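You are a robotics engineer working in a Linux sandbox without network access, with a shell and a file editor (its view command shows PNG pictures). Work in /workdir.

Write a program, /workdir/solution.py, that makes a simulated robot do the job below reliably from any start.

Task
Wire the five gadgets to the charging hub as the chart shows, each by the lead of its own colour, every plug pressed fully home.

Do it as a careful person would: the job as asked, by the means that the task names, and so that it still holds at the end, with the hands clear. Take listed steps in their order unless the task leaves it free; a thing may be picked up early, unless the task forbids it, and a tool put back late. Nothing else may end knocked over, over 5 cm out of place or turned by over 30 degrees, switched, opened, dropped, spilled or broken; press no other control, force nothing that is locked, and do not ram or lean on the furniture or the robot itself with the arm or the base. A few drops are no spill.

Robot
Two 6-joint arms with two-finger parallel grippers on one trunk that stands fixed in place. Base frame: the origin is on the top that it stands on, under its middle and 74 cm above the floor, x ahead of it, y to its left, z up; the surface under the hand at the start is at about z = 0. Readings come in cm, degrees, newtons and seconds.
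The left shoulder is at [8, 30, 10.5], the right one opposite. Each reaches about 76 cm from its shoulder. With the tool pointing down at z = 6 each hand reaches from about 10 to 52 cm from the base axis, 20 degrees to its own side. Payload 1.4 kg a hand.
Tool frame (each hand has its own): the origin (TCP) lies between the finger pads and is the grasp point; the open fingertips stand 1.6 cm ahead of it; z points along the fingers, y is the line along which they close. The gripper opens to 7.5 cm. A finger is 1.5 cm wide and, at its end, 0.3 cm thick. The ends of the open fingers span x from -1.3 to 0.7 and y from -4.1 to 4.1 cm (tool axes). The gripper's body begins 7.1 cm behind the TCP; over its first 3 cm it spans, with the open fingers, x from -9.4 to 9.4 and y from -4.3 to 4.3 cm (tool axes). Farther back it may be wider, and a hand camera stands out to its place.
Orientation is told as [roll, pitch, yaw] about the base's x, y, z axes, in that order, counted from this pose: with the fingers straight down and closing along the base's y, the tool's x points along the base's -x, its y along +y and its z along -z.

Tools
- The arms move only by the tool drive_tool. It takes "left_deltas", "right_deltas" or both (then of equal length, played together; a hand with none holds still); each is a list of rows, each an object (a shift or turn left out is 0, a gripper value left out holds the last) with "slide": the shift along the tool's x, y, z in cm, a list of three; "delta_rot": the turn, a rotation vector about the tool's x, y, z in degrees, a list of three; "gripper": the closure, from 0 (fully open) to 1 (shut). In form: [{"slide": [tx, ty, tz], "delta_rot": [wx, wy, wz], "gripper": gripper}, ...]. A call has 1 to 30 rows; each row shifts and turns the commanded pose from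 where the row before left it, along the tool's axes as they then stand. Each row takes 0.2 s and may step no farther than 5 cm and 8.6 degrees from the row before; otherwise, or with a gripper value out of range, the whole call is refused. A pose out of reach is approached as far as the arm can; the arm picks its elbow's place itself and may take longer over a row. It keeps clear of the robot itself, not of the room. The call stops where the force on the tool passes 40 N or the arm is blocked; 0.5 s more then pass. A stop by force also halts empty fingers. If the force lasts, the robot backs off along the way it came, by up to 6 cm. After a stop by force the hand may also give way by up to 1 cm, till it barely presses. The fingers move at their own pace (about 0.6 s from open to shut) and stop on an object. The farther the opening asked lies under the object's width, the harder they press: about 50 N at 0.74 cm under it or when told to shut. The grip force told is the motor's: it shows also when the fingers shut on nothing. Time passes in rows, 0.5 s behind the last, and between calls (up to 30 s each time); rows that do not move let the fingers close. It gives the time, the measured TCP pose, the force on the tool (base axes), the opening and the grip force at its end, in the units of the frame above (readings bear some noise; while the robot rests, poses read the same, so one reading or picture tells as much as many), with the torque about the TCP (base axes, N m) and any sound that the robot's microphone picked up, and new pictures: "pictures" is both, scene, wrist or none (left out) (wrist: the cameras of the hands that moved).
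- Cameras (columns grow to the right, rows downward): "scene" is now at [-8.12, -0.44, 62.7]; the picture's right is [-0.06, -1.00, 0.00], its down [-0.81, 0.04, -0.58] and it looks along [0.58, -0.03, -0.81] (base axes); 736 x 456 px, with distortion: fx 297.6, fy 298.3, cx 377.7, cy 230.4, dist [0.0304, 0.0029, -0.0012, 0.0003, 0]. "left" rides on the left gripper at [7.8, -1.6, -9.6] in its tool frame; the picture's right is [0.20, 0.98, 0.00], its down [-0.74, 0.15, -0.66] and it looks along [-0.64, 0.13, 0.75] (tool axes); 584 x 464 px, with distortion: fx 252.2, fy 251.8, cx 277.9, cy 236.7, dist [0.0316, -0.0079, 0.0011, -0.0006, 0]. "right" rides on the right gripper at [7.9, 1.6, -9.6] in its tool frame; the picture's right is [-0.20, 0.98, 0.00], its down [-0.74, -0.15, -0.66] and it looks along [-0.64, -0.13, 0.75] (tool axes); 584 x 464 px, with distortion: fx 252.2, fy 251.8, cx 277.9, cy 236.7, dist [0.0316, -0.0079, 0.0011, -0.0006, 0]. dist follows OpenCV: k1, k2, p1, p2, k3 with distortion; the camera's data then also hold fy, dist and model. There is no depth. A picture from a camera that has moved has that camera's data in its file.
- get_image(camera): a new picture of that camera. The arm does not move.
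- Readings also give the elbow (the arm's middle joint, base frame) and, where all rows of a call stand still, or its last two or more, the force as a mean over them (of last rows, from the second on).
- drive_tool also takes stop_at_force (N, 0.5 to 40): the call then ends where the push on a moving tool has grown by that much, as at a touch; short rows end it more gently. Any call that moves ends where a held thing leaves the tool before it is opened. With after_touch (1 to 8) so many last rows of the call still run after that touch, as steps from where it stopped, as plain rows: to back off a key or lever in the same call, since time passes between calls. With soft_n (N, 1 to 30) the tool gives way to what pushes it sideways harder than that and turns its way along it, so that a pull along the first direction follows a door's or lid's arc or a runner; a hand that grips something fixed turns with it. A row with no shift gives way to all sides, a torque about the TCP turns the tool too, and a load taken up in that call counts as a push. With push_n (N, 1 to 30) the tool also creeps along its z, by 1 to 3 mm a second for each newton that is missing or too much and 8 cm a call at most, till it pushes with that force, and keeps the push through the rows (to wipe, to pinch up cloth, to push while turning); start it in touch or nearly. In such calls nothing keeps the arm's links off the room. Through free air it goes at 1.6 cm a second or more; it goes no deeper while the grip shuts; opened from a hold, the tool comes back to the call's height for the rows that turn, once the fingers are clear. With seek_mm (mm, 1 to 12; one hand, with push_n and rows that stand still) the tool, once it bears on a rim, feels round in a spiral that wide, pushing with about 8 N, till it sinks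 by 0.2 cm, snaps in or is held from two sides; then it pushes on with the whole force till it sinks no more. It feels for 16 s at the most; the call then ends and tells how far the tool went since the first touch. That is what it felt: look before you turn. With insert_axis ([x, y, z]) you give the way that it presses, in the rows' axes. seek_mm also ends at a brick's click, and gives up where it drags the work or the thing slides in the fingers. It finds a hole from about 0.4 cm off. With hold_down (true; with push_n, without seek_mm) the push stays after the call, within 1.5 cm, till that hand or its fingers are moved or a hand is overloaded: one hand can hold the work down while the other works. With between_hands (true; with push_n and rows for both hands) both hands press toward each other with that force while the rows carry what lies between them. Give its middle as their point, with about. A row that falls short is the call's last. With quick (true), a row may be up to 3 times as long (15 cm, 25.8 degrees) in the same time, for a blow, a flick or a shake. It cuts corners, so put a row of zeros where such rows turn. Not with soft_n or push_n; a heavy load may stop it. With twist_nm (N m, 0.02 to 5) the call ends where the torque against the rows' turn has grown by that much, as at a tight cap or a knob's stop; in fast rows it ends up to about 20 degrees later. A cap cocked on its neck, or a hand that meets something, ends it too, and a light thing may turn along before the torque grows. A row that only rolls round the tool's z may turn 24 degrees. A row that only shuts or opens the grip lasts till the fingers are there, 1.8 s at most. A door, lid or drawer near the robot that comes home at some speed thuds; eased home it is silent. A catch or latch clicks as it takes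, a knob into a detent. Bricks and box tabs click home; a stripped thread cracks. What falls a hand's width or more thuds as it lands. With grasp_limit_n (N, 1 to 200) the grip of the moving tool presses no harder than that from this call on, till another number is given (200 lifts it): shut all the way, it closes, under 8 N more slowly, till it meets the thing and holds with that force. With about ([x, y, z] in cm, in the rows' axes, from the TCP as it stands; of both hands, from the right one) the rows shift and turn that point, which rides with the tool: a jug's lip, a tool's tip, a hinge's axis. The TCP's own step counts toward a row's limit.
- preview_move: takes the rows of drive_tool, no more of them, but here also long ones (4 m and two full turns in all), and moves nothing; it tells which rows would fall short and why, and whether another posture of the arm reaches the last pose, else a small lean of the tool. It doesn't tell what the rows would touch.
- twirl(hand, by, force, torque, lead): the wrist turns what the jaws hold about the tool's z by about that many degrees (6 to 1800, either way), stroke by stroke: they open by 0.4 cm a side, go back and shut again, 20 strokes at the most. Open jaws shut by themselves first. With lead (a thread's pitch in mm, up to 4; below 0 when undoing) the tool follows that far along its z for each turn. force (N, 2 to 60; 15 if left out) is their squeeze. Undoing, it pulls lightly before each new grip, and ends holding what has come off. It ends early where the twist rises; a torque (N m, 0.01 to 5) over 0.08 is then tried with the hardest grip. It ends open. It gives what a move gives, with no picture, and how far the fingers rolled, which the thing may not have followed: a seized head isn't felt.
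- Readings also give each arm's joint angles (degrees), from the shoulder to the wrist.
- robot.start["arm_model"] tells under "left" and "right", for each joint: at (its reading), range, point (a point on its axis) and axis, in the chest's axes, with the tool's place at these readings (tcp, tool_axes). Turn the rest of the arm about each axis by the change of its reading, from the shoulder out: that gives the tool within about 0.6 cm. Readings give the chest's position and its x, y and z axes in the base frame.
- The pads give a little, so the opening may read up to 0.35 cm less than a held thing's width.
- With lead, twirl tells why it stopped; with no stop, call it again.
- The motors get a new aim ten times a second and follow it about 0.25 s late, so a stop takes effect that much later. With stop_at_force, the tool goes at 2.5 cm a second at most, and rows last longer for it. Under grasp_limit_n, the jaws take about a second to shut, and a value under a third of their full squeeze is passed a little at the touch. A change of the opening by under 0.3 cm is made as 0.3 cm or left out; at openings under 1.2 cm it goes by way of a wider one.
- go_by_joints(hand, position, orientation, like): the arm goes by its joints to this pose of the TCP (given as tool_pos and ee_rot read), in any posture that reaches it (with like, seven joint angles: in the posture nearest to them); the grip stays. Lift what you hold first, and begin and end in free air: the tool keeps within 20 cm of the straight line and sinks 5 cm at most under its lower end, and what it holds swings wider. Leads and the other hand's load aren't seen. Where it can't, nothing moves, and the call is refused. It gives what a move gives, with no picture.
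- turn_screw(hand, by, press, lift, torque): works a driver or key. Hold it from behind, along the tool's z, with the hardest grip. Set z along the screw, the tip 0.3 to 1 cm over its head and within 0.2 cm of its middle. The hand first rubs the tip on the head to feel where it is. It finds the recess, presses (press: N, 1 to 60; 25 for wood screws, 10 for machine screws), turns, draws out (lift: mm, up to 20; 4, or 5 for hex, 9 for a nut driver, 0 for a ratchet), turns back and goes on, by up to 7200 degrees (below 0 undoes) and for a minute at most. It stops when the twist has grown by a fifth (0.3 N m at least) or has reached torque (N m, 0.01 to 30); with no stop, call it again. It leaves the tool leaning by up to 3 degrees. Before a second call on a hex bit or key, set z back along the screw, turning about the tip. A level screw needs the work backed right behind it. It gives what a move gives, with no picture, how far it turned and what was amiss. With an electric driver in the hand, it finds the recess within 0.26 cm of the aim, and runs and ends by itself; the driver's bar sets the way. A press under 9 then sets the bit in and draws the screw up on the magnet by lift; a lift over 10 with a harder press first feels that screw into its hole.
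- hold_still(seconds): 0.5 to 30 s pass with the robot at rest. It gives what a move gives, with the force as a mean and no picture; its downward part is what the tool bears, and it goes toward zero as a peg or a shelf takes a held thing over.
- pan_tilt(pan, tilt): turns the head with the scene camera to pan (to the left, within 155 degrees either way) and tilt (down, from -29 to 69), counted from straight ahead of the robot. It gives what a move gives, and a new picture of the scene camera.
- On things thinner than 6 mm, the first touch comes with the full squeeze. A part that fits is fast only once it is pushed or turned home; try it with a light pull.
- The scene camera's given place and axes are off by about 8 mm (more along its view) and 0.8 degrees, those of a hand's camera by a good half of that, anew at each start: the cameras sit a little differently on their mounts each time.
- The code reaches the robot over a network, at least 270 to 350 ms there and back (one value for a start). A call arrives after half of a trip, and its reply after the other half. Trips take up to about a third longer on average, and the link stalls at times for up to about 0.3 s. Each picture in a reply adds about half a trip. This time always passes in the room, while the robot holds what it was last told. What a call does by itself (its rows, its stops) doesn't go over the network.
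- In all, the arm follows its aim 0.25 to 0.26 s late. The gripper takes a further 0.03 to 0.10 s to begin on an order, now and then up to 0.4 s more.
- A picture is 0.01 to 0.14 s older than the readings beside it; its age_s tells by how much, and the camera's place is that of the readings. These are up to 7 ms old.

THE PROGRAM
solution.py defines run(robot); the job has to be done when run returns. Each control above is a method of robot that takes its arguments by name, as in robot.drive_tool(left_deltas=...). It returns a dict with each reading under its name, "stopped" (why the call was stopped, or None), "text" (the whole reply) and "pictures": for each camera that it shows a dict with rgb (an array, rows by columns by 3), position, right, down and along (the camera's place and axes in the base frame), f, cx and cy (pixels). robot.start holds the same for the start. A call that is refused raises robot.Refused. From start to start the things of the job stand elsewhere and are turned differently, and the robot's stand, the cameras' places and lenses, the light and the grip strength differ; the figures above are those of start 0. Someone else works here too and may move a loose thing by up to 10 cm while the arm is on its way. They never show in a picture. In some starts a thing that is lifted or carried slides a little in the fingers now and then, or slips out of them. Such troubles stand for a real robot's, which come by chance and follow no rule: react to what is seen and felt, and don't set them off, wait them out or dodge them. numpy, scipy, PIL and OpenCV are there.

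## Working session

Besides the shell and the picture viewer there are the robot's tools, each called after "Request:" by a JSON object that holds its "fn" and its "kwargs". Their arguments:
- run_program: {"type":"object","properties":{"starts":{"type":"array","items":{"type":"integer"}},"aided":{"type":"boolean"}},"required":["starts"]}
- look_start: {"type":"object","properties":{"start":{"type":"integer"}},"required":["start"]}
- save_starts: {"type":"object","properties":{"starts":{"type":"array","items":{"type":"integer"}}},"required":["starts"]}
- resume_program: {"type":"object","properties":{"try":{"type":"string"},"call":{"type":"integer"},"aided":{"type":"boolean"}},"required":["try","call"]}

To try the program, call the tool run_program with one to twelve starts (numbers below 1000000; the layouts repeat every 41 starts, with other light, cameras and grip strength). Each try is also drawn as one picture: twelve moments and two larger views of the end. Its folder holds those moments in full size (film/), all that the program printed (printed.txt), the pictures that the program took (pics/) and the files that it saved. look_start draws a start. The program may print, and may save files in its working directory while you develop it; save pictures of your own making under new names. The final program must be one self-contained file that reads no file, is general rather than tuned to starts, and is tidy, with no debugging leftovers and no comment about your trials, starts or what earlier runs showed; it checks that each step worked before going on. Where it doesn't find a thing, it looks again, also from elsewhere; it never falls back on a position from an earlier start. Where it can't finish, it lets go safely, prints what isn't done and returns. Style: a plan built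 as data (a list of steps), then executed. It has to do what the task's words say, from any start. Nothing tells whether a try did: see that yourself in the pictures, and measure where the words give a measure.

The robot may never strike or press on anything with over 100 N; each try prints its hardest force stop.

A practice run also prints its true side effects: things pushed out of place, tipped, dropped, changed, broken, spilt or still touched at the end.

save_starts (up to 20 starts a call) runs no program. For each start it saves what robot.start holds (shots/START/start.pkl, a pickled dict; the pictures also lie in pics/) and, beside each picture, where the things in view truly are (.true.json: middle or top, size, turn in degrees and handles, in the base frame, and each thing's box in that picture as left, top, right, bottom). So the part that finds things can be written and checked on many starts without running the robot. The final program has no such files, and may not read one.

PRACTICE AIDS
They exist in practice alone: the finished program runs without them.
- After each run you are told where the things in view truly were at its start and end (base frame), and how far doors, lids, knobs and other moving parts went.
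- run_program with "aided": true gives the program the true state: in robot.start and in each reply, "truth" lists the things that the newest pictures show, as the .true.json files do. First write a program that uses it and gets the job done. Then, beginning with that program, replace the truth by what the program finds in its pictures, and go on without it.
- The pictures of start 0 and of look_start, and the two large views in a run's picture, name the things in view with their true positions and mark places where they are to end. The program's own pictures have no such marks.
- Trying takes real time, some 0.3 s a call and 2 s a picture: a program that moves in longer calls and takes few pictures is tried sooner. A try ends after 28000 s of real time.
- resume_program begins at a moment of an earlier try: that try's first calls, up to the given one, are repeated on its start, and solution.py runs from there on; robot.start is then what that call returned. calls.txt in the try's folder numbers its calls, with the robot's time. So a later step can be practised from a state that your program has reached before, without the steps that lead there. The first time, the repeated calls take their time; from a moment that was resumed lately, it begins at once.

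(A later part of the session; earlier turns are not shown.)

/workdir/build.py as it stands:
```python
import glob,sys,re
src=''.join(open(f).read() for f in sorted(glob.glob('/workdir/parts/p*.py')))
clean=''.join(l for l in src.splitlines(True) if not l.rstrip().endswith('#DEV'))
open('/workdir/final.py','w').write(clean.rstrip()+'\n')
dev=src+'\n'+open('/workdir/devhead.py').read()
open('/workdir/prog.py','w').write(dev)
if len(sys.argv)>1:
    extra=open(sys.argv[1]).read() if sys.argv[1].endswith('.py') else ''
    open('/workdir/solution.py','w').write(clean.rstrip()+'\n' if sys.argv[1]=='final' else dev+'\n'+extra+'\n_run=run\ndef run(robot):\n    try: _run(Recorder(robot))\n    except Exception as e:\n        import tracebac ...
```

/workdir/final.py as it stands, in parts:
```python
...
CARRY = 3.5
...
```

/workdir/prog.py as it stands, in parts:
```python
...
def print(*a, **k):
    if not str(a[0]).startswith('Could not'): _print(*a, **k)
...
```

```bash
cd /workdir && sed -n 291,530p parts/p8*.py; cat devhead.py dbg.py lg.py hv.py res.sh
```

```text
                note("TUG", colour, end, pose, spot, shift, arm.hand, hold[1][:, 2])  #DEV
                arm.travel(arm.model.joints(*tool_at(spot, hold, HOVER)), station.room(), opening=2.0)
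                pinch(arm, spot, hold, 0.4)
                arm.follow(path + arm.straight(tool_at(spot + shift, hold, 0.2), tool_at(spot + shift, hold, 1.2)), step=1.0)
                arm.grip(2.0)
                arm.move(*tool_at(spot + shift, hold, HOVER), step=2.0)
                return True
    return False


class Fitting:
    """A plug in the hand before its socket."""

    def __init__(self, station, arm, colour, end):
        self.station, self.arm, self.colour = station, arm, colour
        self.shape = plug_shape(colour, end)
        self.body, self.pose, self.socket = station.socket(colour, end)
        self.heading = self.pose[2]
        self.held = held_as_planned(self.shape, tilt_of(arm.pose[1]))
        self.bias = np.zeros(2)  # by how much the tip comes to rest beside its aim
        self.snaps_before = station.snaps

    @property
    def plug(self):
        position, axes = self.arm.pose
        return position + axes @ self.held[0], axes @ self.held[1]

    @property
    def tip(self):
        """Where the metal tip is from the socket's mouth: inward, to the left and up."""
        place, axes = self.plug
        return (place + self.shape.tip * axes[:, 0] - self.socket) @ rz(self.heading)

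    @property
    def snapped(self):
        return self.station.snaps > self.snaps_before

    @property
    def lookout(self):
        return self.tool(self.shape.tip - STAND_OFF, (0, LOOK_RISE))

    def tool(self, depth, offset=(0, 0)):
        return facing(self.socket, self.heading, self.held, self.shape.tip - depth, *offset)

    def command(self, depth, offset, force):
        """The joint command that puts the tip there and pushes straight inward with this force."""
        q = self.arm.model.joints(*self.tool(depth, offset - self.bias))
        if q is None:
            raise Trouble(f"the {self.arm.hand} arm cannot reach the socket")
        return q + self.arm.middle_lead + self.arm.model.lead_for_force(q, force * along(self.heading), self.held[0])

    def check_grip(self):
        if abs(self.arm.opening + 0.1 - self.shape.width) > 0.25:
            raise Trouble(f"the {self.colour} plug has slipped")

    def see_plug(self):
        self.check_grip()
        view, _ = self.arm.look()
        place, fit = find_held(view, colour_shares(view, self.socket - [10, 0, 0], 12), self.colour, self.shape, self.plug)
        if fit < 0.35:
            raise Trouble(f"the {self.colour} plug sits askew in the fingers")
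        position, axes = self.arm.pose
        self.held = (place - position) @ axes, self.held[1]

    def see_socket(self, within):
        """Corrects the socket's place by the lettering round it; False if that is not seen so near its supposed place."""
        view, hidden = self.arm.look()
        place, axes = self.plug
        plugs = [place + block(-3.6, 0, self.shape.width, -0.6, 0.6) @ axes.T, *plugs_in(self.station)]
        shift, fit = find_face(view, hidden | covered(view, plugs, 1), self.body, self.pose)
        note("face", shift, round(float(fit), 2), self.tip)  #DEV
        if fit < 0.45 or np.hypot(*shift[1:]) > within:
            return False
        self.pose, self.socket = self.pose + shift * [1, 1, 0], self.socket + shift * [1, 1, 0]
        self.socket[2] = SOCKET_HEIGHT + shift[2]
        return True

    def touch(self):
        """Sets the tip on the face just above the socket, which tells how deep the plug sits in the fingers."""
        self.arm.move(*self.tool(-1.5), step=1.5, look=True)
        self.see_socket(0.5)
        self.arm.move(*self.tool(-0.4, (0, 0.45)), step=0.8)
        self.arm.drive([self.command(0, np.array([0, 0.45]), FEEL)], step=0.5)
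        for _ in range(3):
            if self.arm.exerted(along(self.heading), self.held[0]) > 0.6 * FEEL:
                break
            self.arm.drive([self.command(self.tip[0] + 0.2, np.array([0, 0.45]), FEEL)], step=0.5)
        self.arm.drive([self.command(self.tip[0], np.array([0, 0.55]), FEEL)], step=0.5, look=True)
        self.see_socket(0.4)
        note("touch", self.tip, self.arm.force)  #DEV
        if abs(self.tip[0]) > 1.3:
            raise Trouble(f"the {self.colour} plug does not meet the {self.body.name} where it should")
        self.held = self.held[0] - self.tip[0] * self.held[1][:, 0], self.held[1]

    def find_mouth(self):
        """Rubs the tip over the face in shrinking circles till it sinks in or no longer follows the circles' centre."""
        last_aim, last_tip = np.zeros(2), np.full(2, np.inf)
        for centre in np.array(SEARCH, float):
            circles = [centre + radius * along(60 * k)[:2] for k, radius in enumerate(np.linspace(0.9, 0.25, 24))]
            self.arm.drive([self.command(0, offset, FEEL) for offset in (*circles, centre)], step=0)
            note("spiral", centre, self.bias, self.tip, self.arm.force)  #DEV
            caught = distance(centre - self.bias, last_aim) > 0.25 and distance(self.tip[1:], last_tip) < 0.08
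            if self.tip[0] > 0.1 or caught:
                return
            last_aim, last_tip = centre - self.bias, self.tip[1:]
            self.bias += 0.8 * (self.tip[1:] - centre)

    def press(self):
        """Presses harder and harder, with a wiggle against jamming, till the plug snaps home."""
        per_newton = abs(self.arm.model.lead_for_force(self.arm.q, along(self.heading), self.held[0])).max()
        hardest = min((WRIST_LAG - 1) / per_newton, 28)
        centre, last = 0.5 * self.tip[1:], FEEL
        for force in (11, 17, hardest, hardest):
            depth = self.tip[0] + 0.02 * (force - last) + 0.1
            self.arm.drive([self.command(depth, centre + 0.5 * along(60 * k)[:2], min(last + 1.5 * k, force))
                            for k in range(12)] + [self.command(depth, centre, force)], step=0)
            note("press", round(force, 1), self.tip, self.arm.force, self.snapped)  #DEV
            last = force
            if self.snapped:
                break
        self.arm.drive([self.command(self.tip[0] - 0.025 * last, centre, FEEL)], step=2.0)
        note("eased", self.tip, self.arm.force)  #DEV

    def regrip(self):
        """Takes a plug that sticks in its socket anew, with a flatter hand and more of the fingers on it."""
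        depth, offset = self.tip[0], self.tip[1:]
        self.arm.drive([self.command(depth, offset + self.bias, 0)], opening=self.shape.width + 0.8, still=2)
        axes = aim(0, FIRM_TILT)
        self.held = (np.array([1.75, 0, 0.9]) + axes @ FINGER_HEEL) @ axes, axes.T
        self.arm.settle(*self.tool(depth, offset), within=0.12, step=1.0)
        self.arm.grip(0)
        self.check_grip()

    def withdraw(self):
        self.arm.drive([self.command(0, self.tip[1:], -12 if self.tip[0] > 0.2 else 0), self.command(-2, np.zeros(2), 0)], step=1.5)
        self.arm.move(*self.tool(-STAND_OFF), step=1.5)

    def release(self):
        self.arm.drive([self.command(self.tip[0], self.tip[1:] + self.bias, 0)], opening=self.shape.width + 1.2, still=3)
        position, axes = self.arm.pose
        lifted = position + 3 * UP - 0.5 * along(self.heading), axes
        self.arm.follow(self.arm.straight(lifted) + self.arm.straight((position + 7 * UP - 4 * along(self.heading), axes), lifted),
                        step=1.5)


def insert(station, arm, colour, end):
    fitting = Fitting(station, arm, colour, end)
    carry_plug(station, arm, fitting.lookout)
    if not fitting.see_socket(1.4):
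        raise Trouble(f"the {fitting.body.name} is no longer where it was")
    arm.move(*viewpoint(fitting.socket, fitting.heading, fitting.held), step=2.0, look=True)
    fitting.see_plug()
    with contextlib.suppress(Trouble):
        fitting.touch()
        fitting.find_mouth()
        fitting.press()
        if not fitting.snapped and fitting.tip[0] > 0.2:
            fitting.regrip()
            fitting.press()
    if not fitting.snapped:
        fitting.withdraw()
        raise Trouble(f"the {colour} plug does not go into the {fitting.body.name}")
    station.plugged.append((colour, end))
    fitting.release()


def press_again(station, colour, end):
    """Takes a plug in its socket once more and presses it.  Gives False if it is not there."""
    station.survey()
    for arm in arms_for_socket(station, colour, end)[:1]:
        fitting = Fitting(station, arm, colour, end)
        arm.travel(arm.model.joints(*fitting.lookout), station.room(), opening=fitting.shape.width + 1.2, look=True)
        fitting.see_socket(1.4)
        for rise in (2.5, 0):
            arm.settle(*fitting.tool(fitting.shape.tip - 0.4, (0, rise)), within=0.12, step=1.5)
        arm.grip(0)
        note("AGAIN", colour, end, arm.opening)  #DEV
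        there = arm.opening > 0.8
        if there:
            with contextlib.suppress(Trouble):
                fitting.press()
        fitting.release()
        return there
    return True


def survey_plugs(station):
    station.survey()
    station.loose = {colour: free_plugs(station, colour, station.scene) for colour in GADGETS}


def connect(station, colour, end):
    """Plugs one end of a lead into its socket; if need be, the plug is first laid where it can be taken from behind."""
    tugs = 0
    for _ in range(6):
        survey_plugs(station)
        moved = end == "gadget" and not stands_at(station.gadgets[colour], slots(station)[colour], 1.5)
        if moved or not arms_for_socket(station, colour, end):
            with contextlib.suppress(Trouble):
                stand_gadgets(station)
            station.let_go()
            survey_plugs(station)
        pose, arms = station.loose[colour].get(end), arms_for_socket(station, colour, end)
        if not arms:
            raise Trouble(f"no arm gets at the {end}'s socket for the {colour} lead")
        if pose is not None: note("crowding", round(float(crowding(station, colour, pose)), 2))  #DEV
        if (pose is None or crowding(station, colour, pose) > CROWDED and tugs < 2) and tug(station, colour, end):
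            tugs += 1
            continue
        if pose is None:
            raise Trouble(f"the {colour} plug for the {end} is nowhere to be seen")
        arm = next((arm for arm in arms if can_take(arm, pose, plug_hold(), station.room(floor=-5), 4)), None)
        if arm is None:
            if relay(station, colour, end, pose, (0, 9, -9)) or tug(station, colour, end) or relay(station, colour, end, pose, (17, -17)):
                continue
            raise Trouble(f"no hand can get at the {colour} plug")
        note("TAKE", colour, end, pose, arm.hand)  #DEV
        take_plug(station, arm, colour, end, pose, plug_hold())
        if holds_flat(station, arm, colour, end, pose):
            return insert(station, arm, colour, end)
        plan = plan_relay(station, colour, end, pose, [(arm, plug_hold())])
        if not plan:
            break
        lay_down(station, colour, end, *plan)
    raise Trouble(f"the {colour} plug does not lie as it should")


def check_plugs(station):
    """Every plug that goes home snaps and every one that comes loose pops: as many as were plugged in must be home."""
    for plug in station.plugged[::-1]:
        if station.snaps - station.pops < len(station.plugged) and not press_again(station, *plug):
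            station.plugged.remove(plug)
    if station.snaps - station.pops < len(station.plugged):
        raise Trouble("a plug was heard to come loose and has not snapped back")
import pickle as _pickle, time as _time
_log = None
def note(*a):
    global _log
    if _log is None: _log = open('log.txt', 'w')
    np.set_printoptions(precision=2, suppress=True, linewidth=200)
    print(*a, file=_log, flush=True)
_init = Trouble.__init__
def _told(s, *a): note('  raise', *a); _init(s, *a)
Trouble.__init__ = _told
_print = print
def print(*a, **k):
    if not str(a[0]).startswith('Could not'): _print(*a, **k)
class Recorder:
    def __init__(s, robot):
        s._r = robot; s.start = robot.start; s.Refused = robot.Refused; s.n = 0; s.f = open('calls.pkl', 'wb'); _pickle.dump(('start', {}, s.start), s.f)
    def __getattr__(s, name):
        def f(**k):
            r = getattr(s._r, name)(**k); s.n += 1; _pickle.dump((name, k, r), s.f); s.f.flush()
            t = [l for l in r['text'].split('\n') if not l.startswith(('left_', 'right_', 'chest', 'head', 't:', 'left joints', 'right joints', 'taken')) and 'stops so far' not in l]
            note(f'#{s.n} t={r.get("t")}', name if name != 'drive_tool' else '', *list(r.get('pictures') or {}), *(['##', t] if t else []))
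            return r
        return f
_PLAIN = ('hub', 'wall', 'ports', 'gadgets', 'measured', 'plugged', 'snaps', 'pops', 'identified')
def snap(st):
    if not isinstance(st.robot, Recorder): return
    d = {k: getattr(st, k) for k in _PLAIN if hasattr(st, k)}; d['head'] = st.head.errors
    d['arms'] = [dict(errors=a.model.errors, mount=a.model.mount, told=a.told, lead=a.lead, parked=a.parked) for a in st.arms]
    _pickle.dump(d, open(f'state{st.robot.n}.pkl', 'wb')); note('SNAP', st.robot.n)
def restore(st, path):
    d = _pickle.load(open(path, 'rb'))
    for k in _PLAIN:
        if k in d: setattr(st, k, d[k])
    st.head.errors = d['head']; st.plugged = list(st.plugged)
    for a, e in zip(st.arms, d['arms']):
        a.model.errors, a.model.mount, a.told, a.lead, a.parked = e['errors'], e['mount'], e['told'], e['lead'], e['parked']
    if isinstance(st.robot, Recorder): st.robot.n = int(re.findall(r'state(\d+)', path)[0])
    return st
def resumed(robot, path):
    st = Station.__new__(Station); s0 = robot.start
    first = _pickle.load(open('/workdir/runs/011_start54/calls.pkl', 'rb'))[2]
    class R: start = dict(s0, pictures=first['pictures'])
    Station.__init__(st, R); st.robot = robot; st.reply = s0
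    return restore(st, path)
from prog import *; from ds import *; from mont import mont
import glob,os
np.set_printoptions(precision=2,suppress=True,linewidth=200)
class Replay:
    "station at a given call of a recorded run"
    def __init__(s,run):
        s.run=sorted(glob.glob('/workdir/runs/'+run))[-1]; s.C=calls(s.run)
        s.snaps=sorted(int(re.findall(r'state(\d+)',f)[0]) for f in glob.glob(s.run+'/state*.pkl'))
        first=[int(m[1]) for l in open(s.run+'/log.txt') if (m:=re.match(r'#(\d+) ',l))][0]; s.off=first-1
    def reply(s,n):
        r={}
        for c in s.C[:n-s.off+1]: r.update(c[2]); r['pictures']=c[2].get('pictures')
        return r
    def at(s,n):
        class R: start=s.reply(n); Refused=Exception
        k=max(x for x in s.snaps if x<=n); return resumed(R,f'{s.run}/state{k}.pkl')
    def pics(s): return [(i+s.off,c) for i,x in enumerate(s.C) for c in (x[2].get('pictures') or {}) if i]
    def img(s,n):
        (c,p),=s.C[n-s.off][2]['pictures'].items(); im=p['rgb'][...,::-1]
        return np.ascontiguousarray(im if c=='scene' else im[::-1,::-1])
    def look(s,n):
        st=s.at(n); (c,p),=st.reply['pictures'].items()
        if c=='scene': return st,None,View(p,st.head.camera(p)),None
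        arm=st.arms[c=='right']; return (st,arm,*arm.look())
def gray(x): return np.dstack([np.clip(x*255,0,255).astype(np.uint8)]*3)
def flip(x): return np.ascontiguousarray(x[::-1,::-1])
import sys,re,glob
"lg.py run [from to]: without numbers only the events; with numbers every line of these calls"
r=sorted(glob.glob('/workdir/runs/'+sys.argv[1]))[-1]; n=0; t=''
ev=len(sys.argv)<3 or sys.argv[-1]=='e'
lo,hi=(int(sys.argv[2]),int(sys.argv[3])) if len(sys.argv)>3 else (0,1e9)
for l in open(r+'/log.txt'):
    l=re.sub(r"(, )?'[^']*stops so far[^']*'",'',l).replace('## []','')
    m=re.match(r'#(\d+) t=(\S+)',l)
    if m: n=int(m[1]); t=m[2] if m[2]!='None' else t
    if not lo<=n<=hi: continue
    if not ev:
        if not (m and len(l.split())==2): print(n,re.sub(r'array|np.float64| +(?= )','',l.rstrip())[:200])
    elif not (m and '##' not in l) and not re.match(r'[lr] \d|  |SNAP |down|slots',l): print(n,re.sub(r'array|np.float64| +(?= )','',l.rstrip())[:170])
"hv.py out-cols scale run:call ... : crops of pictures; call may be 'sN' = Nth head picture at/after call N"
from dbg import *
import sys
ims=[];C={}
for a in sys.argv[3:]:
    r,n=a.split(':'); r=r if '_' in r else f'0*_start{r}'; R=C.get(r) or C.setdefault(r,Replay(r))
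    if n[0]=='s': n=next((i for i,c in R.pics() if c=='scene' and i>=int(n[1:])),[i for i,c in R.pics() if c=='scene'][-1]); im=cv2.resize(R.img(n)[100:380,130:630],None,fx=1.6,fy=1.6,interpolation=cv2.INTER_CUBIC)
    else: n=next(i for i,c in R.pics() if i>=int(n)); im=R.img(n).copy()
    cv2.putText(im,f"{a.split(':')[0]}:{n}",(5,20),0,.7,(0,0,255),2); ims.append(im)
mont(ims,'v/a.png',int(sys.argv[1]),float(sys.argv[2]))
#!/bin/bash
# res.sh run call [code]: solution.py that goes on from a saved state
cat > /workdir/x.py <<EOT
def run(robot):
    station = resumed(robot, '/workdir/runs/$1/state$2.pkl')
    ${3:-survey_plugs(station); print(wire(station))}
EOT
cd /workdir && python3 build.py x.py && python3 -c "import prog"
```

```bash
cd /workdir && python3 build.py dev && python3 lg.py 020_start90 0 700 e | cut -c1-150 | head -170
```

```text
0 STEP fold the arms out of the way
6 STEP find the hub
7 STEP read the chart
8 STEP calibrate the arms
42 calibrated [1689 1774 1928 1535 1347 963 798 1411 274 1365 502 806 786 1149 1617 818 1268 1543 1577 843 1187 528 521 1367 1082] [ 0.08 -0.03 -0.34 
42 hub [46.85 4.49 0. ] [-0.36 0.75 0. ] 0.79149324
42 STEP find the gadgets and the leads
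43 STEP stand the gadgets against the rail
44 PUSH blue [43.58 19.8 17.79] [46.5 19.8 0. ] left
46 check_gadget blue [-0.39 -0.18] 0.8
49 pushed [ 1. -0.14 0.77] 7.428869065606793
50 PUSH yellow [ 44.14 -23.41 -5.37] [ 46.65 -23.41 0. ] right
55 check_gadget yellow [-0.03 -0.21] 0.63
58 pushed [0.77 0.04 0.59] 8.061702761724971
59 PUSH green [ 42.34 -35.03 5.86] [ 46.35 -35.03 0. ] right
60 check_gadget green [ 0.82 -0.29] 0.62
63 pushed [0.76 0. 0.54] 8.237883431669614
64 CARRY white [ 42.48 -10.46 -5.63] [ 43.5 -11.21 0. ] left [-0. 0.63 8.9 ] [ 0. -0.67 -0.74] 4
69 check_gadget white [0.98 0.19] -0.0
69 TROUBLE the wifi router is no longer where it was
71 STEP stand the gadgets against the rail
75 CARRY white [ 42.48 -10.46 -5.66] [ 43.5 -11.21 0. ] left [-0. 0.63 8.9 ] [ 0. -0.67 -0.74] 4
77 check_gadget white [0.53 0.31] 0.01
77 TROUBLE the wifi router is no longer where it was
79 STEP plug the white lead into the wifi router
84 CARRY white [ 42.49 -10.46 -5.66] [ 43.5 -11.21 0. ] left [-0. 0.63 8.9 ] [ 0. -0.67 -0.74] 4
86 check_gadget white [ 1.13 -0.47] -0.02
92 crowding 0.09
92 RELAY white gadget [ 37.21 7.56 116.09] [28.85 -4.44 15. ] left [-1.3 -0. 1.6] [ 0. 0. -1.]
94 close look [ 37.21 7.56 116.09] [([0.11, 0.53, -0.61], 1.0, 1.5), ([-3.97, -1.3, 6.0], 1.0, 1.97)]
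99 width 1.27 1.4
109 CARRY white [ 42.49 -10.46 -5.62] [ 43.5 -11.21 0. ] left [-0. 0.63 8.9 ] [ 0. -0.67 -0.74] 4
111 check_gadget white [ 0.4 -0.06] -0.01
117 crowding 0.09
117 TAKE white gadget [28.49 -4.54 16.91] right
119 close look [28.49 -4.54 16.91] [([-0.2, -0.03, -0.54], 1.0, 1.48)]
122 width 1.27 1.4
123 face [ 0.49 -0.34 -0.47] 0.63 [-5.84 -0.06 5.23]
124 held [-0.02 0.28] 0.36 0.89
125 face [-0.17 0.27 -0.41] 0.5 [-1.58 0. 0.22]
128 face [ 0.68 -0.3 -0.33] 0.37 [ 0.31 -0.23 0.66]
128 touch [ 0.31 -0.23 0.66] [-1.7 -2.1 -1.4]
129 spiral [0. 0.] [0. 0.] [ 0.68 -0.32 0.1 ] [ 0.6 0.7 -1.4]
130 press 11 [ 4.36 -0.36 2.89] [-5.3 -0.1 2.7] False
131 press 17 [ 5.45 -0.32 2.6 ] [-22.4 -1.1 9.4] False
132 #132 t=410.8 ## ['stopped in row 8 (right hand): the force on the tool passed its limit at 40 N (the readings are from after the stop); the comman
134 TROUBLE the white plug does not go into the wifi router
137 STEP plug the white lead into the wifi router
142 PUSH white [ 45.43 -10.78 14.97] [ 47.5 -11.21 0. ] right
144 check_gadget white [ 0.22 -0. ] 0.81
147 pushed [-1.48 -0.11 -0.85] 12.77445194503344
152 CARRY white [ 45.2 -10.48 5.68] [ 43.5 -11.21 0. ] left [-0. 0.63 8.9 ] [ 0. -0.67 -0.74] 4
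154 check_gadget white [ 0.13 10.26] 0.53
160 crowding 0.6
160 TUG white gadget [35. -8.63 1.32] [ 29.87 -8.24 331.32] [-5.64 -2.05 0. ] right [ 0. 0. -1.]
167 width 0.23 0.4
175 CARRY white [ 45.19 -10.47 5.98] [ 43.5 -11.21 0. ] left [-0. 0.63 8.9 ] [ 0. -0.67 -0.74] 4
177 check_gadget white [ 0.49 -0.35] 0.15
183 crowding 0.09
183 TAKE white gadget [ 29.17 -11.17 -5.74] right
185 close look [ 29.17 -11.17 -5.74] [([-0.32, 0.1, -1.92], 1.0, 1.45)]
189 width 1.27 1.4
190 face [ 0.44 -0.31 -0.45] 0.6 [-5.82 0.11 5.53]
191 held [-0.01 -0.05] 0.47 0.98
192 face [-0.1 0.33 -0.34] 0.55 [-1.59 -0.03 -0. ]
195 face [ 0.54 -0.52 -0.29] 0.36 [-0.14 -0.23 0.51]
195 touch [-0.14 -0.23 0.51] [-1.7 -1.1 -0.1]
196 spiral [0. 0.] [0. 0.] [ 0.39 -0.46 0.12] [-1.6 -1.4 0.1]
197 press 11 [ 0.95 -1.26 0.34] [-10. -2.9 -1.6] False
198 press 17 [ 1.26 -1.8 0.22] [-14.9 -3.8 0.4] False
199 press 23.9 [ 1.52 -2.17 0.21] [-25.9 -6.8 2.4] False
200 press 23.9 [ 1.54 -2.14 0.17] [-25.1 -5.7 2.2] False
201 eased [ 0.9 -1.48 -0.22] [-0.4 0.5 1.2]
207 TROUBLE the white plug does not go into the wifi router
210 STEP plug the white lead into port 5
214 crowding 0.09
214 TAKE white hub [ 30.5 2.71 121.22] right
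216 close look [ 30.5 2.71 121.22] [([0.15, -0.13, 0.32], 1.0, 1.93)]
221 width 1.69 1.8
223 face [ 0.29 0.07 -0.34] 0.61 [-5.61 0.14 5.57]
224 held [-0.04 0.12] 0.67 0.99
225 face [ 0.02 -0.03 -0.15] 0.74 [-1.58 -0.1 -0.21]
228 face [ 0.26 -0.27 -0.27] 0.78 [ 0.21 -0.12 0.83]
228 touch [-0.06 0.15 0.94] [-4.5 -1.7 -0.7]
229 spiral [0. 0.] [0. 0.] [ 0.21 -0.08 0.19] [-2.8 -0.3 0.6]
230 press 11 [ 0.76 -0.37 0.41] [-10.7 -0.4 1.2] False
231 #231 t=705.8 ## ['heard: snap']
231 press 17 [ 1.33 -0.54 0.46] [-15.9 -0.9 -0.3] True
232 eased [ 0.9 -0.05 0.2 ] [-2.4 0.5 0.4]
234 STEP plug the green lead into the mosquito trap
238 crowding 0.82
238 TUG green gadget [34.24 -2.38 73.48] [ 33.78 -9.33 439.48] [ -2.43 -13.79 0. ] right [ 0. 0. -1.]
245 width 0.0 0.4
252 TUG green gadget [ 31.01 3.3 491.44] [ 36.91 -10.51 443.44] [ -2.43 -13.79 0. ] right [ 0.67 0. -0.74]
259 width 0.0 0.4
266 TUG green gadget [ 31.95 4.04 480.51] [ 36.69 -10.62 444.51] [ -2.43 -13.79 0. ] right [ 0. 0. -1.]
272 width 0.23 0.4
279 crowding 0.26
279 TAKE green gadget [ 35.44 -16.84 -57.19] right
281 close look [ 35.44 -16.84 -57.19] [([-1.52, 2.71, 168.82], 0.89, 1.32)]
285 width 1.27 1.4
286 face [ 0.54 -0.47 -0.53] 0.82 [-5.88 0.05 5.49]
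287 held [-0.01 0.12] 0.66 0.65
288 face [ 0.3 0. -0.35] 0.61 [-2.22 0.33 -0.42]
291 face [-0.08 0.07 -0.33] 0.2 [-0.87 0.09 0.34]
291 touch [-0.87 0.09 0.34] [-0.9 0.7 -0.8]
292 spiral [0. 0.] [0. 0.] [ 0.05 -0.2 0.18] [-1.6 -0.6 -1.8]
293 spiral [0. 0.] [-0.16 0.14] [ 0.06 -0.16 0.09] [-3.7 0.1 0.5]
294 spiral [ 0. -0.3] [-0.29 0.21] [ 0.04 -0.06 -0.33] [-3.1 -0.1 0.8]
295 spiral [0. 0.3] [-0.34 0.18] [0.05 0.11 0.34] [-3.7 1.1 -0.4]
296 spiral [0.3 0. ] [-0.26 0.21] [0.04 0.27 0. ] [-2.8 -0.1 0.8]
297 spiral [-0.3 0. ] [-0.28 0.22] [ 0.04 -0.2 0.01] [-2.9 -0.7 0.1]
298 spiral [ 0. -0.6] [-0.2 0.22] [ 0.05 -0.13 -0.66] [-2.8 -0.6 -0.1]
299 spiral [0. 0.6] [-0.3 0.18] [0.07 0.08 0.62] [-2.1 -0.8 -0.7]
300 spiral [0. 0.] [-0.24 0.19] [ 0.08 -0.05 0.05] [-0.8 -0.3 0.4]
301 press 11 [0.31 0.07 0.13] [-12.7 0.6 2.3] False
302 press 17 [0.48 0.09 0.2 ] [-19.9 0.8 2.9] False
303 press 21.5 [0.57 0.16 0.18] [-25.3 0.2 2.8] False
304 press 21.5 [0.6 0.08 0.21] [-26.4 0.9 3.7] False
305 eased [ 0.08 -0.06 -0.1 ] [-0.8 0.3 1.1]
307 TROUBLE the green plug does not go into the mosquito trap
310 STEP plug the green lead into the mosquito trap
314 crowding 0.18
314 TAKE green gadget [ 35.9 -36.06 -3.78] right
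316 close look [ 35.9 -36.06 -3.78] [([-3.03, 0.05, -175.51], 0.57, 1.85)]
321 width 1.3 1.4
322 face [ 0.53 -0.21 -0.4 ] 0.84 [-5.77 0.01 5.69]
323 held [-0.07 0.59] 0.51 0.37
324 face [ 0.27 -0.27 -0.36] 0.55 [-1.49 -0.02 -0.02]
327 face [-0.31 0.13 -0.4 ] 0.15 [-0.2 -0.05 0.33]
327 touch [-0.2 -0.05 0.33] [-2.3 -0.7 -0.7]
328 spiral [0. 0.] [0. 0.] [ 0.04 -0.03 0.35] [-3.9 0. 2.3]
329 spiral [0. 0.] [-0.03 0.28] [ 0.06 -0.1 0.26] [-6.4 -0.4 4.1]
330 spiral [ 0. -0.3] [-0.11 0.49] [ 0.01 -0.08 0.16] [-10.5 0.7 8.2]
331 spiral [0. 0.3] [-0.17 0.85] [ 0.05 -0.11 0.22] [-9.3 -0.1 6.7]
332 spiral [0.3 0. ] [-0.26 0.79] [ 0.04 -0.01 0.18] [-9.9 -0.7 9.4]
333 spiral [-0.3 0. ] [-0.51 0.94] [ 0.01 -0.03 0.09] [-15.4 0.4 11.1]
334 spiral [ 0. -0.6] [-0.29 1.02] [-0.02 -0.01 0.04] [-17.2 0.7 17.2]
335 press 11 [ 0.23 -0.01 0.25] [-23.3 1. 13.5] False
336 press 17 [0.4 0.03 0.39] [-28.6 0.2 12.2] False
337 #337 t=1045.1 ## ['stopped in row 6 (right hand): the force on the tool passed its limit at 40 N (the readings are from after the stop); the comma
339 TROUBLE the green plug does not go into the mosquito trap
342 STEP plug the green lead into port 4
346 crowding 0.14
346 TAKE green hub [ 38.8 -35.93 3.78] right
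348 close look [ 38.8 -35.93 3.78] [([-0.03, -0.0, 8.8], 0.38, 1.8)]
353 width 1.3 1.8
353 TROUBLE this is the green plug for the gadget
356 STEP plug the green lead into port 4
360 crowding 0.15
360 TAKE green hub [ 30.31 -10.03 86.77] right
362 close look [ 30.31 -10.03 86.77] [([-0.0, -0.18, -2.32], 0.88, 1.8)]
366 width 1.66 1.8
367 face [ 0.21 0.02 -0.25] 0.77 [-5.63 -0. 5.72]
368 held [-0.03 0.08] 0.78 0.94
369 face [ 0.1 0.06 -0.13] 0.71 [-1.52 0.01 -0.38]
372 face [ 0.21 -0.35 -0.26] 0.76 [ 0.08 -0.07 0.72]
372 touch [ 0.08 -0.07 0.72] [-4.8 -1.7 -0.3]
373 spiral [0. 0.] [0. 0.] [ 0. -0.02 0.01] [-1.3 1.6 -0.2]
374 spiral [0. 0.] [-0.02 0.01] [-0.02 -0.05 -0.01] [-2. 0.3 -0.9]
375 spiral [ 0. -0.3] [-0.06 0. ] [-0. -0.02 -0.24] [-2.2 -0.4 0.8]
376 spiral [0. 0.3] [-0.07 0.05] [-0.02 -0.04 0.1 ] [-1.8 1.4 -0.2]
377 spiral [0.3 0. ] [-0.11 -0.11] [-0.01 0.28 0. ] [-3. 0.5 -0.4]
378 spiral [-0.3 0. ] [-0.12 -0.11] [ 0.2 -0.26 0.12] [-0.9 0.5 -0.2]
379 press 11 [ 0.81 -0.63 0.27] [-9.9 -1.4 0.5] False
380 #380 t=1175.3 ## ['heard: snap']
380 press 17 [ 1.38 -0.86 0.38] [-16.6 -0.7 0.2] True
381 eased [ 0.96 -0.33 0.11] [-0.6 1.1 0.7]
383 STEP plug the red lead into the pocket radio
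388 CARRY white [ 46.36 -10.91 25.4 ] [ 43.5 -11.21 0. ] left [-0. 0.63 8.9 ] [ 0. -0.67 -0.74] 11
```

```bash
cd /workdir && python3 hv.py 3 0.8 90:s236 90:s276 90:281 90:287 90:s311 90:316 90:323 90:s343 90:348
```

```text
(no output)
```

View /workdir/v/a.png

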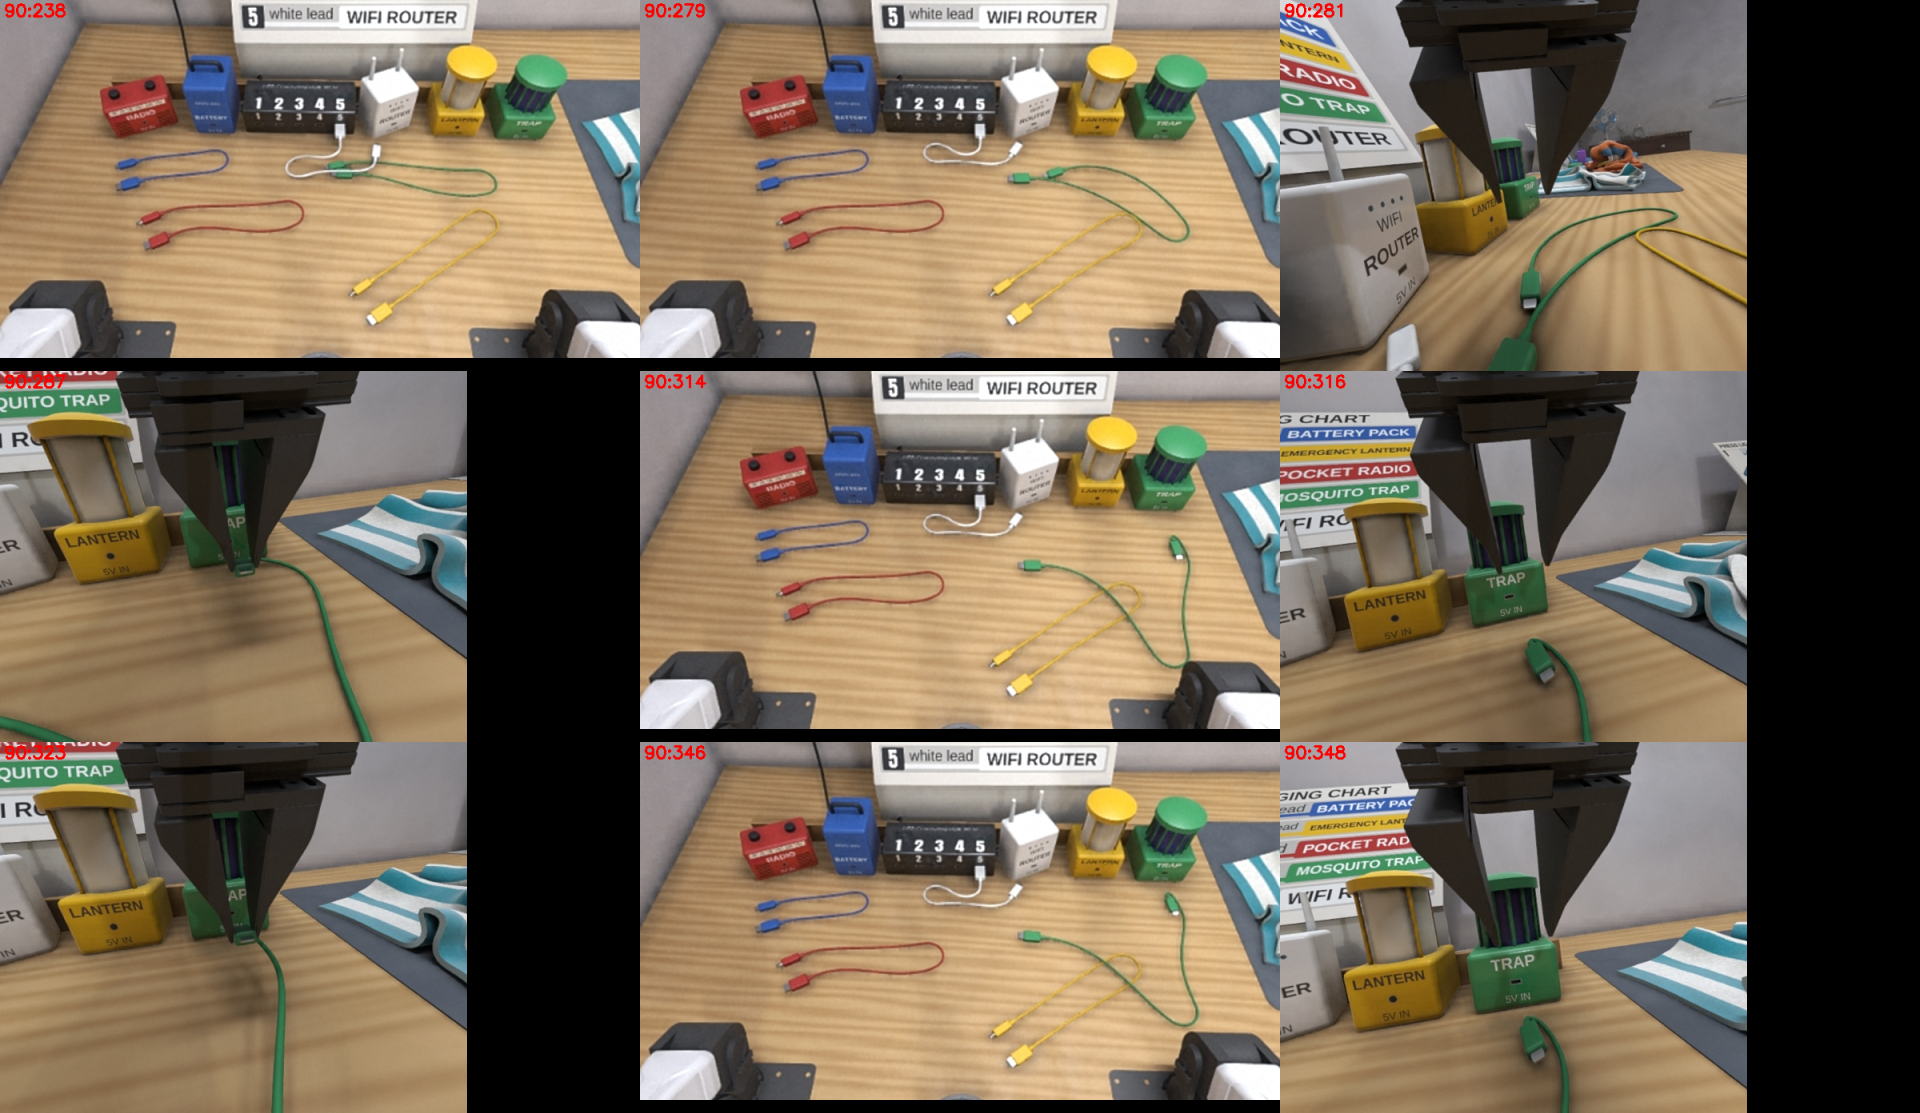

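```bash
cd /workdir && cat > ev.py <<'E'
import sys,re,glob
"ev.py run [from to]: only steps and troubles"
r=sorted(glob.glob('/workdir/runs/'+sys.argv[1]))[-1]; n=0
lo,hi=(int(sys.argv[2]),int(sys.argv[3])) if len(sys.argv)>3 else (0,1e9)
for l in open(r+'/log.txt'):
    m=re.match(r'#(\d+) t=(\S+)',l)
    if m: n=int(m[1])
    if not lo<=n<=hi: continue
    l=re.sub(r'array|np.float64| +(?= )','',l.rstrip()).replace('the ','')
    if m and '##' in l: print(n,'  ',l.split('##')[1][:110])
    elif re.match(r'STEP plug|STEP check|TROUBLE|TUG|RELAY|CARRY|TAKE|AGAIN|  raise',l): print(n,l[:110])
E
python3 ev.py 020_start98 0 620 | grep -v "raise" 
```

```text
3     ["left hand out of reach, approached as far as arm can: row 12 (row 12: arm can't take that pose from this po
4     ['left forearm leant on something, up to 30 N']
42     ["right hand out of reach, approached as far as arm can: row 12 (row 12: arm can't take that pose from this p
47     ["left hand out of reach, approached as far as arm can: row 11 (row 11: arm can't take that pose from this po
92     ["left hand out of reach, approached as far as arm can: row 11 (row 11: arm can't take that pose from this po
102 CARRY blue [ 46.04 10.64 -25.78] [42.99 10.64 0. ] right [-0. -0.63 13.3 ] [ 0. 0.67 -0.74] 11
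103     ["right hand out of reach, approached as far as arm can: row 11 (row 11: arm can't take that pose from this p
105 TROUBLE battery pack is no longer where it was
110     ["right hand out of reach, approached as far as arm can: row 12 (row 12: arm can't take that pose from this p
113 CARRY blue [ 46.05 10.64 -25.65] [42.99 10.64 0. ] right [-0. -0.63 13.3 ] [ 0. 0.67 -0.74] 11
115 TROUBLE battery pack is no longer where it was
117 STEP plug white lead into wifi router
121 RELAY white gadget [ 36.21 -10.77 119.15] [35.34 -7.77 0. ] right [-1.99 0. 1.74] [ 0.34 0. -0.94]
138 TAKE white gadget [34.75 -7.71 9.92] right
145 TROUBLE white plug sits askew in fingers
148 STEP plug white lead into wifi router
151     ["right hand out of reach, approached as far as arm can: row 12 (row 12: arm can't take that pose from this p
154 TAKE white gadget [ 39.14 -22.76 10.86] right
155     ["right hand out of reach, approached as far as arm can: row 11 (row 11: arm can't take that pose from this p
164 TROUBLE white plug sits askew in fingers
167 STEP plug white lead into port 5
171 TAKE white hub [ 33.86 -3.37 113.14] right
188     ['heard: snap']
191 STEP plug green lead into mosquito trap
195 TAKE green gadget [ 35. -23.23 97.62] right
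200     ['right forearm leant on something, up to 17 N']
201     ['right forearm leant on something, up to 18 N']
201 TROUBLE fingers missed green plug
202     ['right forearm leant on something, up to 23 N']
203     ['right forearm leant on something, up to 4 N']
204 STEP plug green lead into mosquito trap
208 TAKE green gadget [ 35.04 -23.22 96.71] right
211     ['right forearm leant on something, up to 4 N']
212     ['right forearm leant on something, up to 6 N']
214     ['right forearm leant on something, up to 15 N']
215     ['right forearm leant on something, up to 15 N']
215 TROUBLE fingers missed green plug
216     ['right forearm leant on something, up to 14 N']
218 STEP plug green lead into port 4
222 TAKE green hub [ 30.66 -23.66 94.28] right
237     ['heard: snap']
240 STEP plug blue lead into battery pack
245 CARRY blue [ 46.06 10.65 -25.47] [42.99 10.65 0. ] right [-0. -0.63 13.3 ] [ 0. 0.67 -0.74] 11
253 RELAY blue gadget [32.54 17.75 90.1 ] [35.34 20.75 0. ] right [-2.65 -0.26 1.75] [ 0.67 0.12 -0.73]
254     ["right hand out of reach, approached as far as arm can: row 11 (row 11: arm can't take that pose from this p
272 CARRY blue [ 46.05 10.63 -26. ] [42.99 10.63 0. ] right [-0. -0.63 13.3 ] [ 0. 0.67 -0.74] 11
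280 TAKE blue gadget [35.58 21.6 6.5 ] left
281     ["left hand out of reach, approached as far as arm can: row 11 (row 11: arm can't take that pose from this po
306     ['heard: snap']
309 STEP plug blue lead into port 1
313 TAKE blue hub [39.62 24.34 16.08] left
330     ['heard: snap']
333 STEP plug red lead into port 3
337 RELAY red hub [21.18 29.28 64.09] [29.34 17.28 0. ] left [-1.99 0. 1.74] [ 0.34 0. -0.94]
338     ["left hand out of reach, approached as far as arm can: row 11 (row 11: arm can't take that pose from this po
353 TAKE red hub [29.47 17.57 5.56] right
354     ["right hand out of reach, approached as far as arm can: row 11 (row 11: arm can't take that pose from this p
361 TROUBLE this is red plug for gadget
364 STEP plug red lead into port 3
368 RELAY red hub [17.34 30.77 62.51] [26.34 9.77 0. ] left [-1.4 -0.47 1.73] [ 0. 0.29 -0.96]
384 TAKE red hub [26.72 9.81 -4.54] right
400     ['heard: snap']
403 STEP plug red lead into pocket radio
407 RELAY red gadget [24.99 16.46 85. ] [35.34 19.46 0. ] right [-2.65 -0.26 1.75] [ 0.67 0.12 -0.73]
423     ["right hand out of reach, approached as far as arm can: row 12 (row 12: arm can't take that pose from this p
426 TAKE red gadget [34.51 20.76 43.13] left
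442     ['heard: snap']
445 STEP plug yellow lead into emergency lantern
448     ["left hand out of reach, approached as far as arm can: row 12 (row 12: arm can't take that pose from this po
451 RELAY yellow gadget [ 16.48 -14.71 89.36] [ 35.34 -29.71 0. ] right [-1.99 -0.27 1.83] [ 0.34 0.15 -0.93]
468 TAKE yellow gadget [ 35.22 -29.5 5.16] right
484     ['heard: snap']
487 STEP plug yellow lead into port 2
491 RELAY yellow hub [ 12.04 -14.68 88.8 ] [29.34 -8.68 30. ] left [-0.71 -0. 1.74] [-0.34 0. -0.94]
492     ["left hand out of reach, approached as far as arm can: row 11 (row 11: arm can't take that pose from this po
498     ["left hand out of reach, approached as far as arm can: row 1 (row 1: arm would meet robot's body; short by 0
498 TROUBLE left arm stopped: it fell short
500 STEP plug yellow lead into port 2
503     ["left hand out of reach, approached as far as arm can: row 12 (row 12: arm can't take that pose from this po
506 RELAY yellow hub [ 12.03 -14.69 89.68] [29.34 -8.69 45. ] left [-0.05 -0. 1.66] [-0.67 0. -0.74]
522 TAKE yellow hub [30.18 -8.63 47.06] right
537     ['heard: snap']
540 STEP check that every plug is home
545 STEP plug green lead into mosquito trap
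546 RELAY green gadget [ 44.14 -22.68 18.75] [ 35.34 -37.68 0. ] right [-2.65 0.26 1.75] [ 0.67 -0.12 -0.73]
562     ["right hand out of reach, approached as far as arm can: row 12 (row 12: arm can't take that pose from this p
565 TROUBLE green plug for gadget is nowhere to be seen
565 STEP plug green lead into mosquito trap
566 TROUBLE green plug for gadget is nowhere to be seen
566 STEP plug white lead into wifi router
567 TAKE white gadget [ 37.16 -18.77 -14.39] right
575 TROUBLE white plug sits askew in fingers
578 STEP plug white lead into wifi router
582 TAKE white gadget [ 38.6 -22.87 -1.71] right
591 TROUBLE white plug sits askew in fingers
594 STEP check that every plug is home
597     ["right hand out of reach, approached as far as arm can: row 12 (row 12: arm can't take that pose from this p
601 STEP plug white lead into wifi router
602 TAKE white gadget [ 38.88 -22.79 -0.51] right
611 TROUBLE white plug sits askew in fingers
614 STEP plug white lead into wifi router
618 TAKE white gadget [ 38.97 -22.78 0.96] right
```

```bash
cd /workdir && python3 lg.py 020_start98 138 146 | cut -c1-170; python3 lg.py 020_start98 195 203 | cut -c1-170; python3 hv.py 4 0.8 98:s44 98:140 98:144 98:145 98:s192 98:197 98:s563 98:575
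```

```text
138 #138 t=376.1 pan_tilt scene
138  gadget red [48.51 24.42 0.06] 0.6 [-0. -0.14 -2.97]
138  gadget blue [ 46.06 10.65 -25.62] 0.71 [ 0.49 -0.07 -1.94]
138  gadget white [ 48.27 -22.89 -0.67] 0.65 [ 0.65 -0.38 -3.6 ]
138  gadget yellow [ 47.5 -34.53 0.31] 0.67 [-0.04 -0.07 -0.96]
138  gadget green [ 47.16 -45.41 0.06] 0.65 [0.08 0.03 6.41]
138  plugs red [([21.2, 29.3, 63.8], 0.79, 1.31), ([17.3, 30.8, 65.7], 0.49, 0.86)]
138  plugs blue [([28.1, 17.7, 90.5], 1.0, 2.16), ([32.5, 17.7, 90.8], 1.0, 1.82)]
138  plugs white [([33.4, -2.0, 22.6], 1.0, 2.08), ([34.8, -7.7, 9.9], 1.0, 1.69), ([26.8, -3.5, -59.6], 0.54, 1.1)]
138  plugs yellow [([16.5, -14.7, 89.1], 1.0, 1.5), ([11.9, -14.7, 90.2], 1.0, 1.87)]
138  plugs green [([30.7, -23.7, 94.1], 0.97, 1.74), ([35.1, -23.2, 95.1], 0.51, 1.43)]
138 crowding 0.1
138 TAKE white gadget [34.75 -7.71 9.92] right
139 r 22 [ 32.44 -30.29 31.7 ] [0.5 0.7 0. 0.9 0.2 0.1] [-0.1 1.6 1.4] 2.88
140 #140 t=390.0 right
140 r 9 [32.26 -8.24 7.9 ] [0.3 0.3 0.2 0.1 0.4 0.5] [0.7 0.5 1. ] 2.88
140 close look [34.75 -7.71 9.92] [([0.18, 0.16, -0.41], 1.0, 1.54)]
141 r 3 [32.28 -8.02 3.28] [ 0.4 0.3 0.5 -0.2 0.6 0.7] [ 1.1 -0.8 1. ] 2.88
142 r 3 [32. -8.01 1.48] [ 0.3 0.6 0.5 -0.8 0.7 0.6] [ 1. -0.1 0.9] 2.88
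142 down [-0.18 -0.02 -0.17] [ 1. -0.1 0.9]
143 r 1 [32.03 -8.06 1.44] [ 0.3 0.6 0.3 -0.5 0.5 0.5] [-0.6 -0.3 0.5] 1.26
143 width 1.26 1.4
144 #144 t=397.4 right
144 r 10 [ 35.75 -22.68 9.71] [-0.3 -0.4 -0.8 0.3 -0.6 -0.7] [ 0.3 -0.2 -1.6] 1.26
144 face [ 0.37 -0.07 -0.06] 0.66 [-5.92 0.04 5.72]
145 #145 t=400.0 right
145 r 8 [ 36.79 -22.87 5.26] [ 0.1 0.7 -0.9 0.5 0. 0.1] [-2.5 -0.5 -1.6] 1.26
145 held [0.11 0.11] 0.3 0.81
145  raise the white plug sits askew in the fingers
145 TROUBLE the white plug sits askew in the fingers
146 r 5 [ 36.72 -22.8 2.27] [ 0. 1.4 1.8 -2.5 0.1 0.2] [-2.2 -0.5 9.2] 1.26
195 #195 t=526.9 pan_tilt scene
195  gadget red [48.52 24.42 0.1 ] 0.59 [-0.02 -0.14 -2.2 ]
195  gadget blue [ 46.04 10.63 -26.09] 0.72 [ 0.51 -0.03 -1.54]
195  gadget white [ 48.29 -22.88 -0.4 ] 0.65 [ 0.53 -0.33 -2.46]
195  gadget yellow [ 47.5 -34.53 0.28] 0.67 [-0.07 -0.1 -0.7 ]
195  gadget green [ 47.18 -45.44 -0.25] 0.66 [0.05 0.08 6.96]
195  plugs red [([21.2, 29.3, 65.1], 0.86, 1.34), ([17.3, 30.9, 65.7], 0.54, 0.79)]
195  plugs blue [([28.1, 17.7, 92.4], 1.0, 2.15), ([32.6, 17.7, 90.0], 1.0, 1.81)]
195  plugs white [([37.2, -18.8, -14.6], 1.0, 1.76), ([37.9, -11.2, -86.3], 0.31, 1.13), ([33.8, -7.7, 73.3], 0.15, 0.99)]
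195  plugs yellow [([16.5, -14.7, 89.6], 1.0, 1.46), ([11.8, -14.7, 89.6], 1.0, 1.91)]
195  plugs green [([30.7, -23.7, 94.3], 0.99, 1.73), ([35.0, -23.2, 97.6], 0.56, 1.45)]
195 crowding 0.11
195 TAKE green gadget [ 35. -23.23 97.62] right
196 r 22 [ 32.46 -30.01 31.81] [-0.2 0.3 0.7 0.4 -0.1 -0.3] [-0.5 -0.2 -0.9] 2.97
197 #197 t=540.9 right
197 r 16 [ 35.26 -25.76 8.09] [-0.5 0.8 0.3 0.4 -0.4 -0.6] [0.3 1.3 0.2] 2.97
197 close look [ 35. -23.23 97.62] [([-0.31, 0.18, -3.37], 1.0, 1.42), ([-4.74, -0.04, -7.42], 1.0, 1.97)]
198 r 3 [ 34.95 -26. 3.18] [-0.2 0.8 0.1 -0.3 -0.5 0.4] [-0.1 0. 0.8] 2.97
199 r 1 [ 34.96 -25.85 3.34] [ 0.2 0.4 -1.2 0.5 -0.6 -0.5] [-0.5 -0.4 -1.4] 2.97
200 #200 t=545.6 ## ['the right forearm leant on something, up to 17 N']
200 r 5 [ 35.74 -25.89 2.79] [-0.1 2.6 1.7 -1. -0.4 -0. ] [-1.6 0.3 2.9] 2.97
200 down [ 0.86 -0.06 1.13] [-1.6 0.3 2.9]
201 #201 t=546.8 ## ['the right forearm leant on something, up to 18 N']
201 r 1 [ 35.7 -25.88 2.79] [-0.1 2.6 1.7 -1.1 -0.4 -0. ] [-2.2 -0.3 3.9] 0.0
201 width 0.0 1.4
201  raise the fingers missed the green plug
201 TROUBLE the fingers missed the green plug
202 #202 t=548.2 ## ['the right forearm leant on something, up to 23 N']
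202 r 3 [ 35.68 -25.88 2.84] [-0. 0.5 -0.5 -0.1 -0. -0. ] [-2. -0.2 -0.8] 0.0
203 #203 t=549.5 ## ['the right forearm leant on something, up to 4 N']
203 r 1 [ 35.65 -25.98 2.85] [ 0.2 0.5 -0.5 -0.2 -0. -0. ] [-2.2 -0.2 -1. ] 1.59
```

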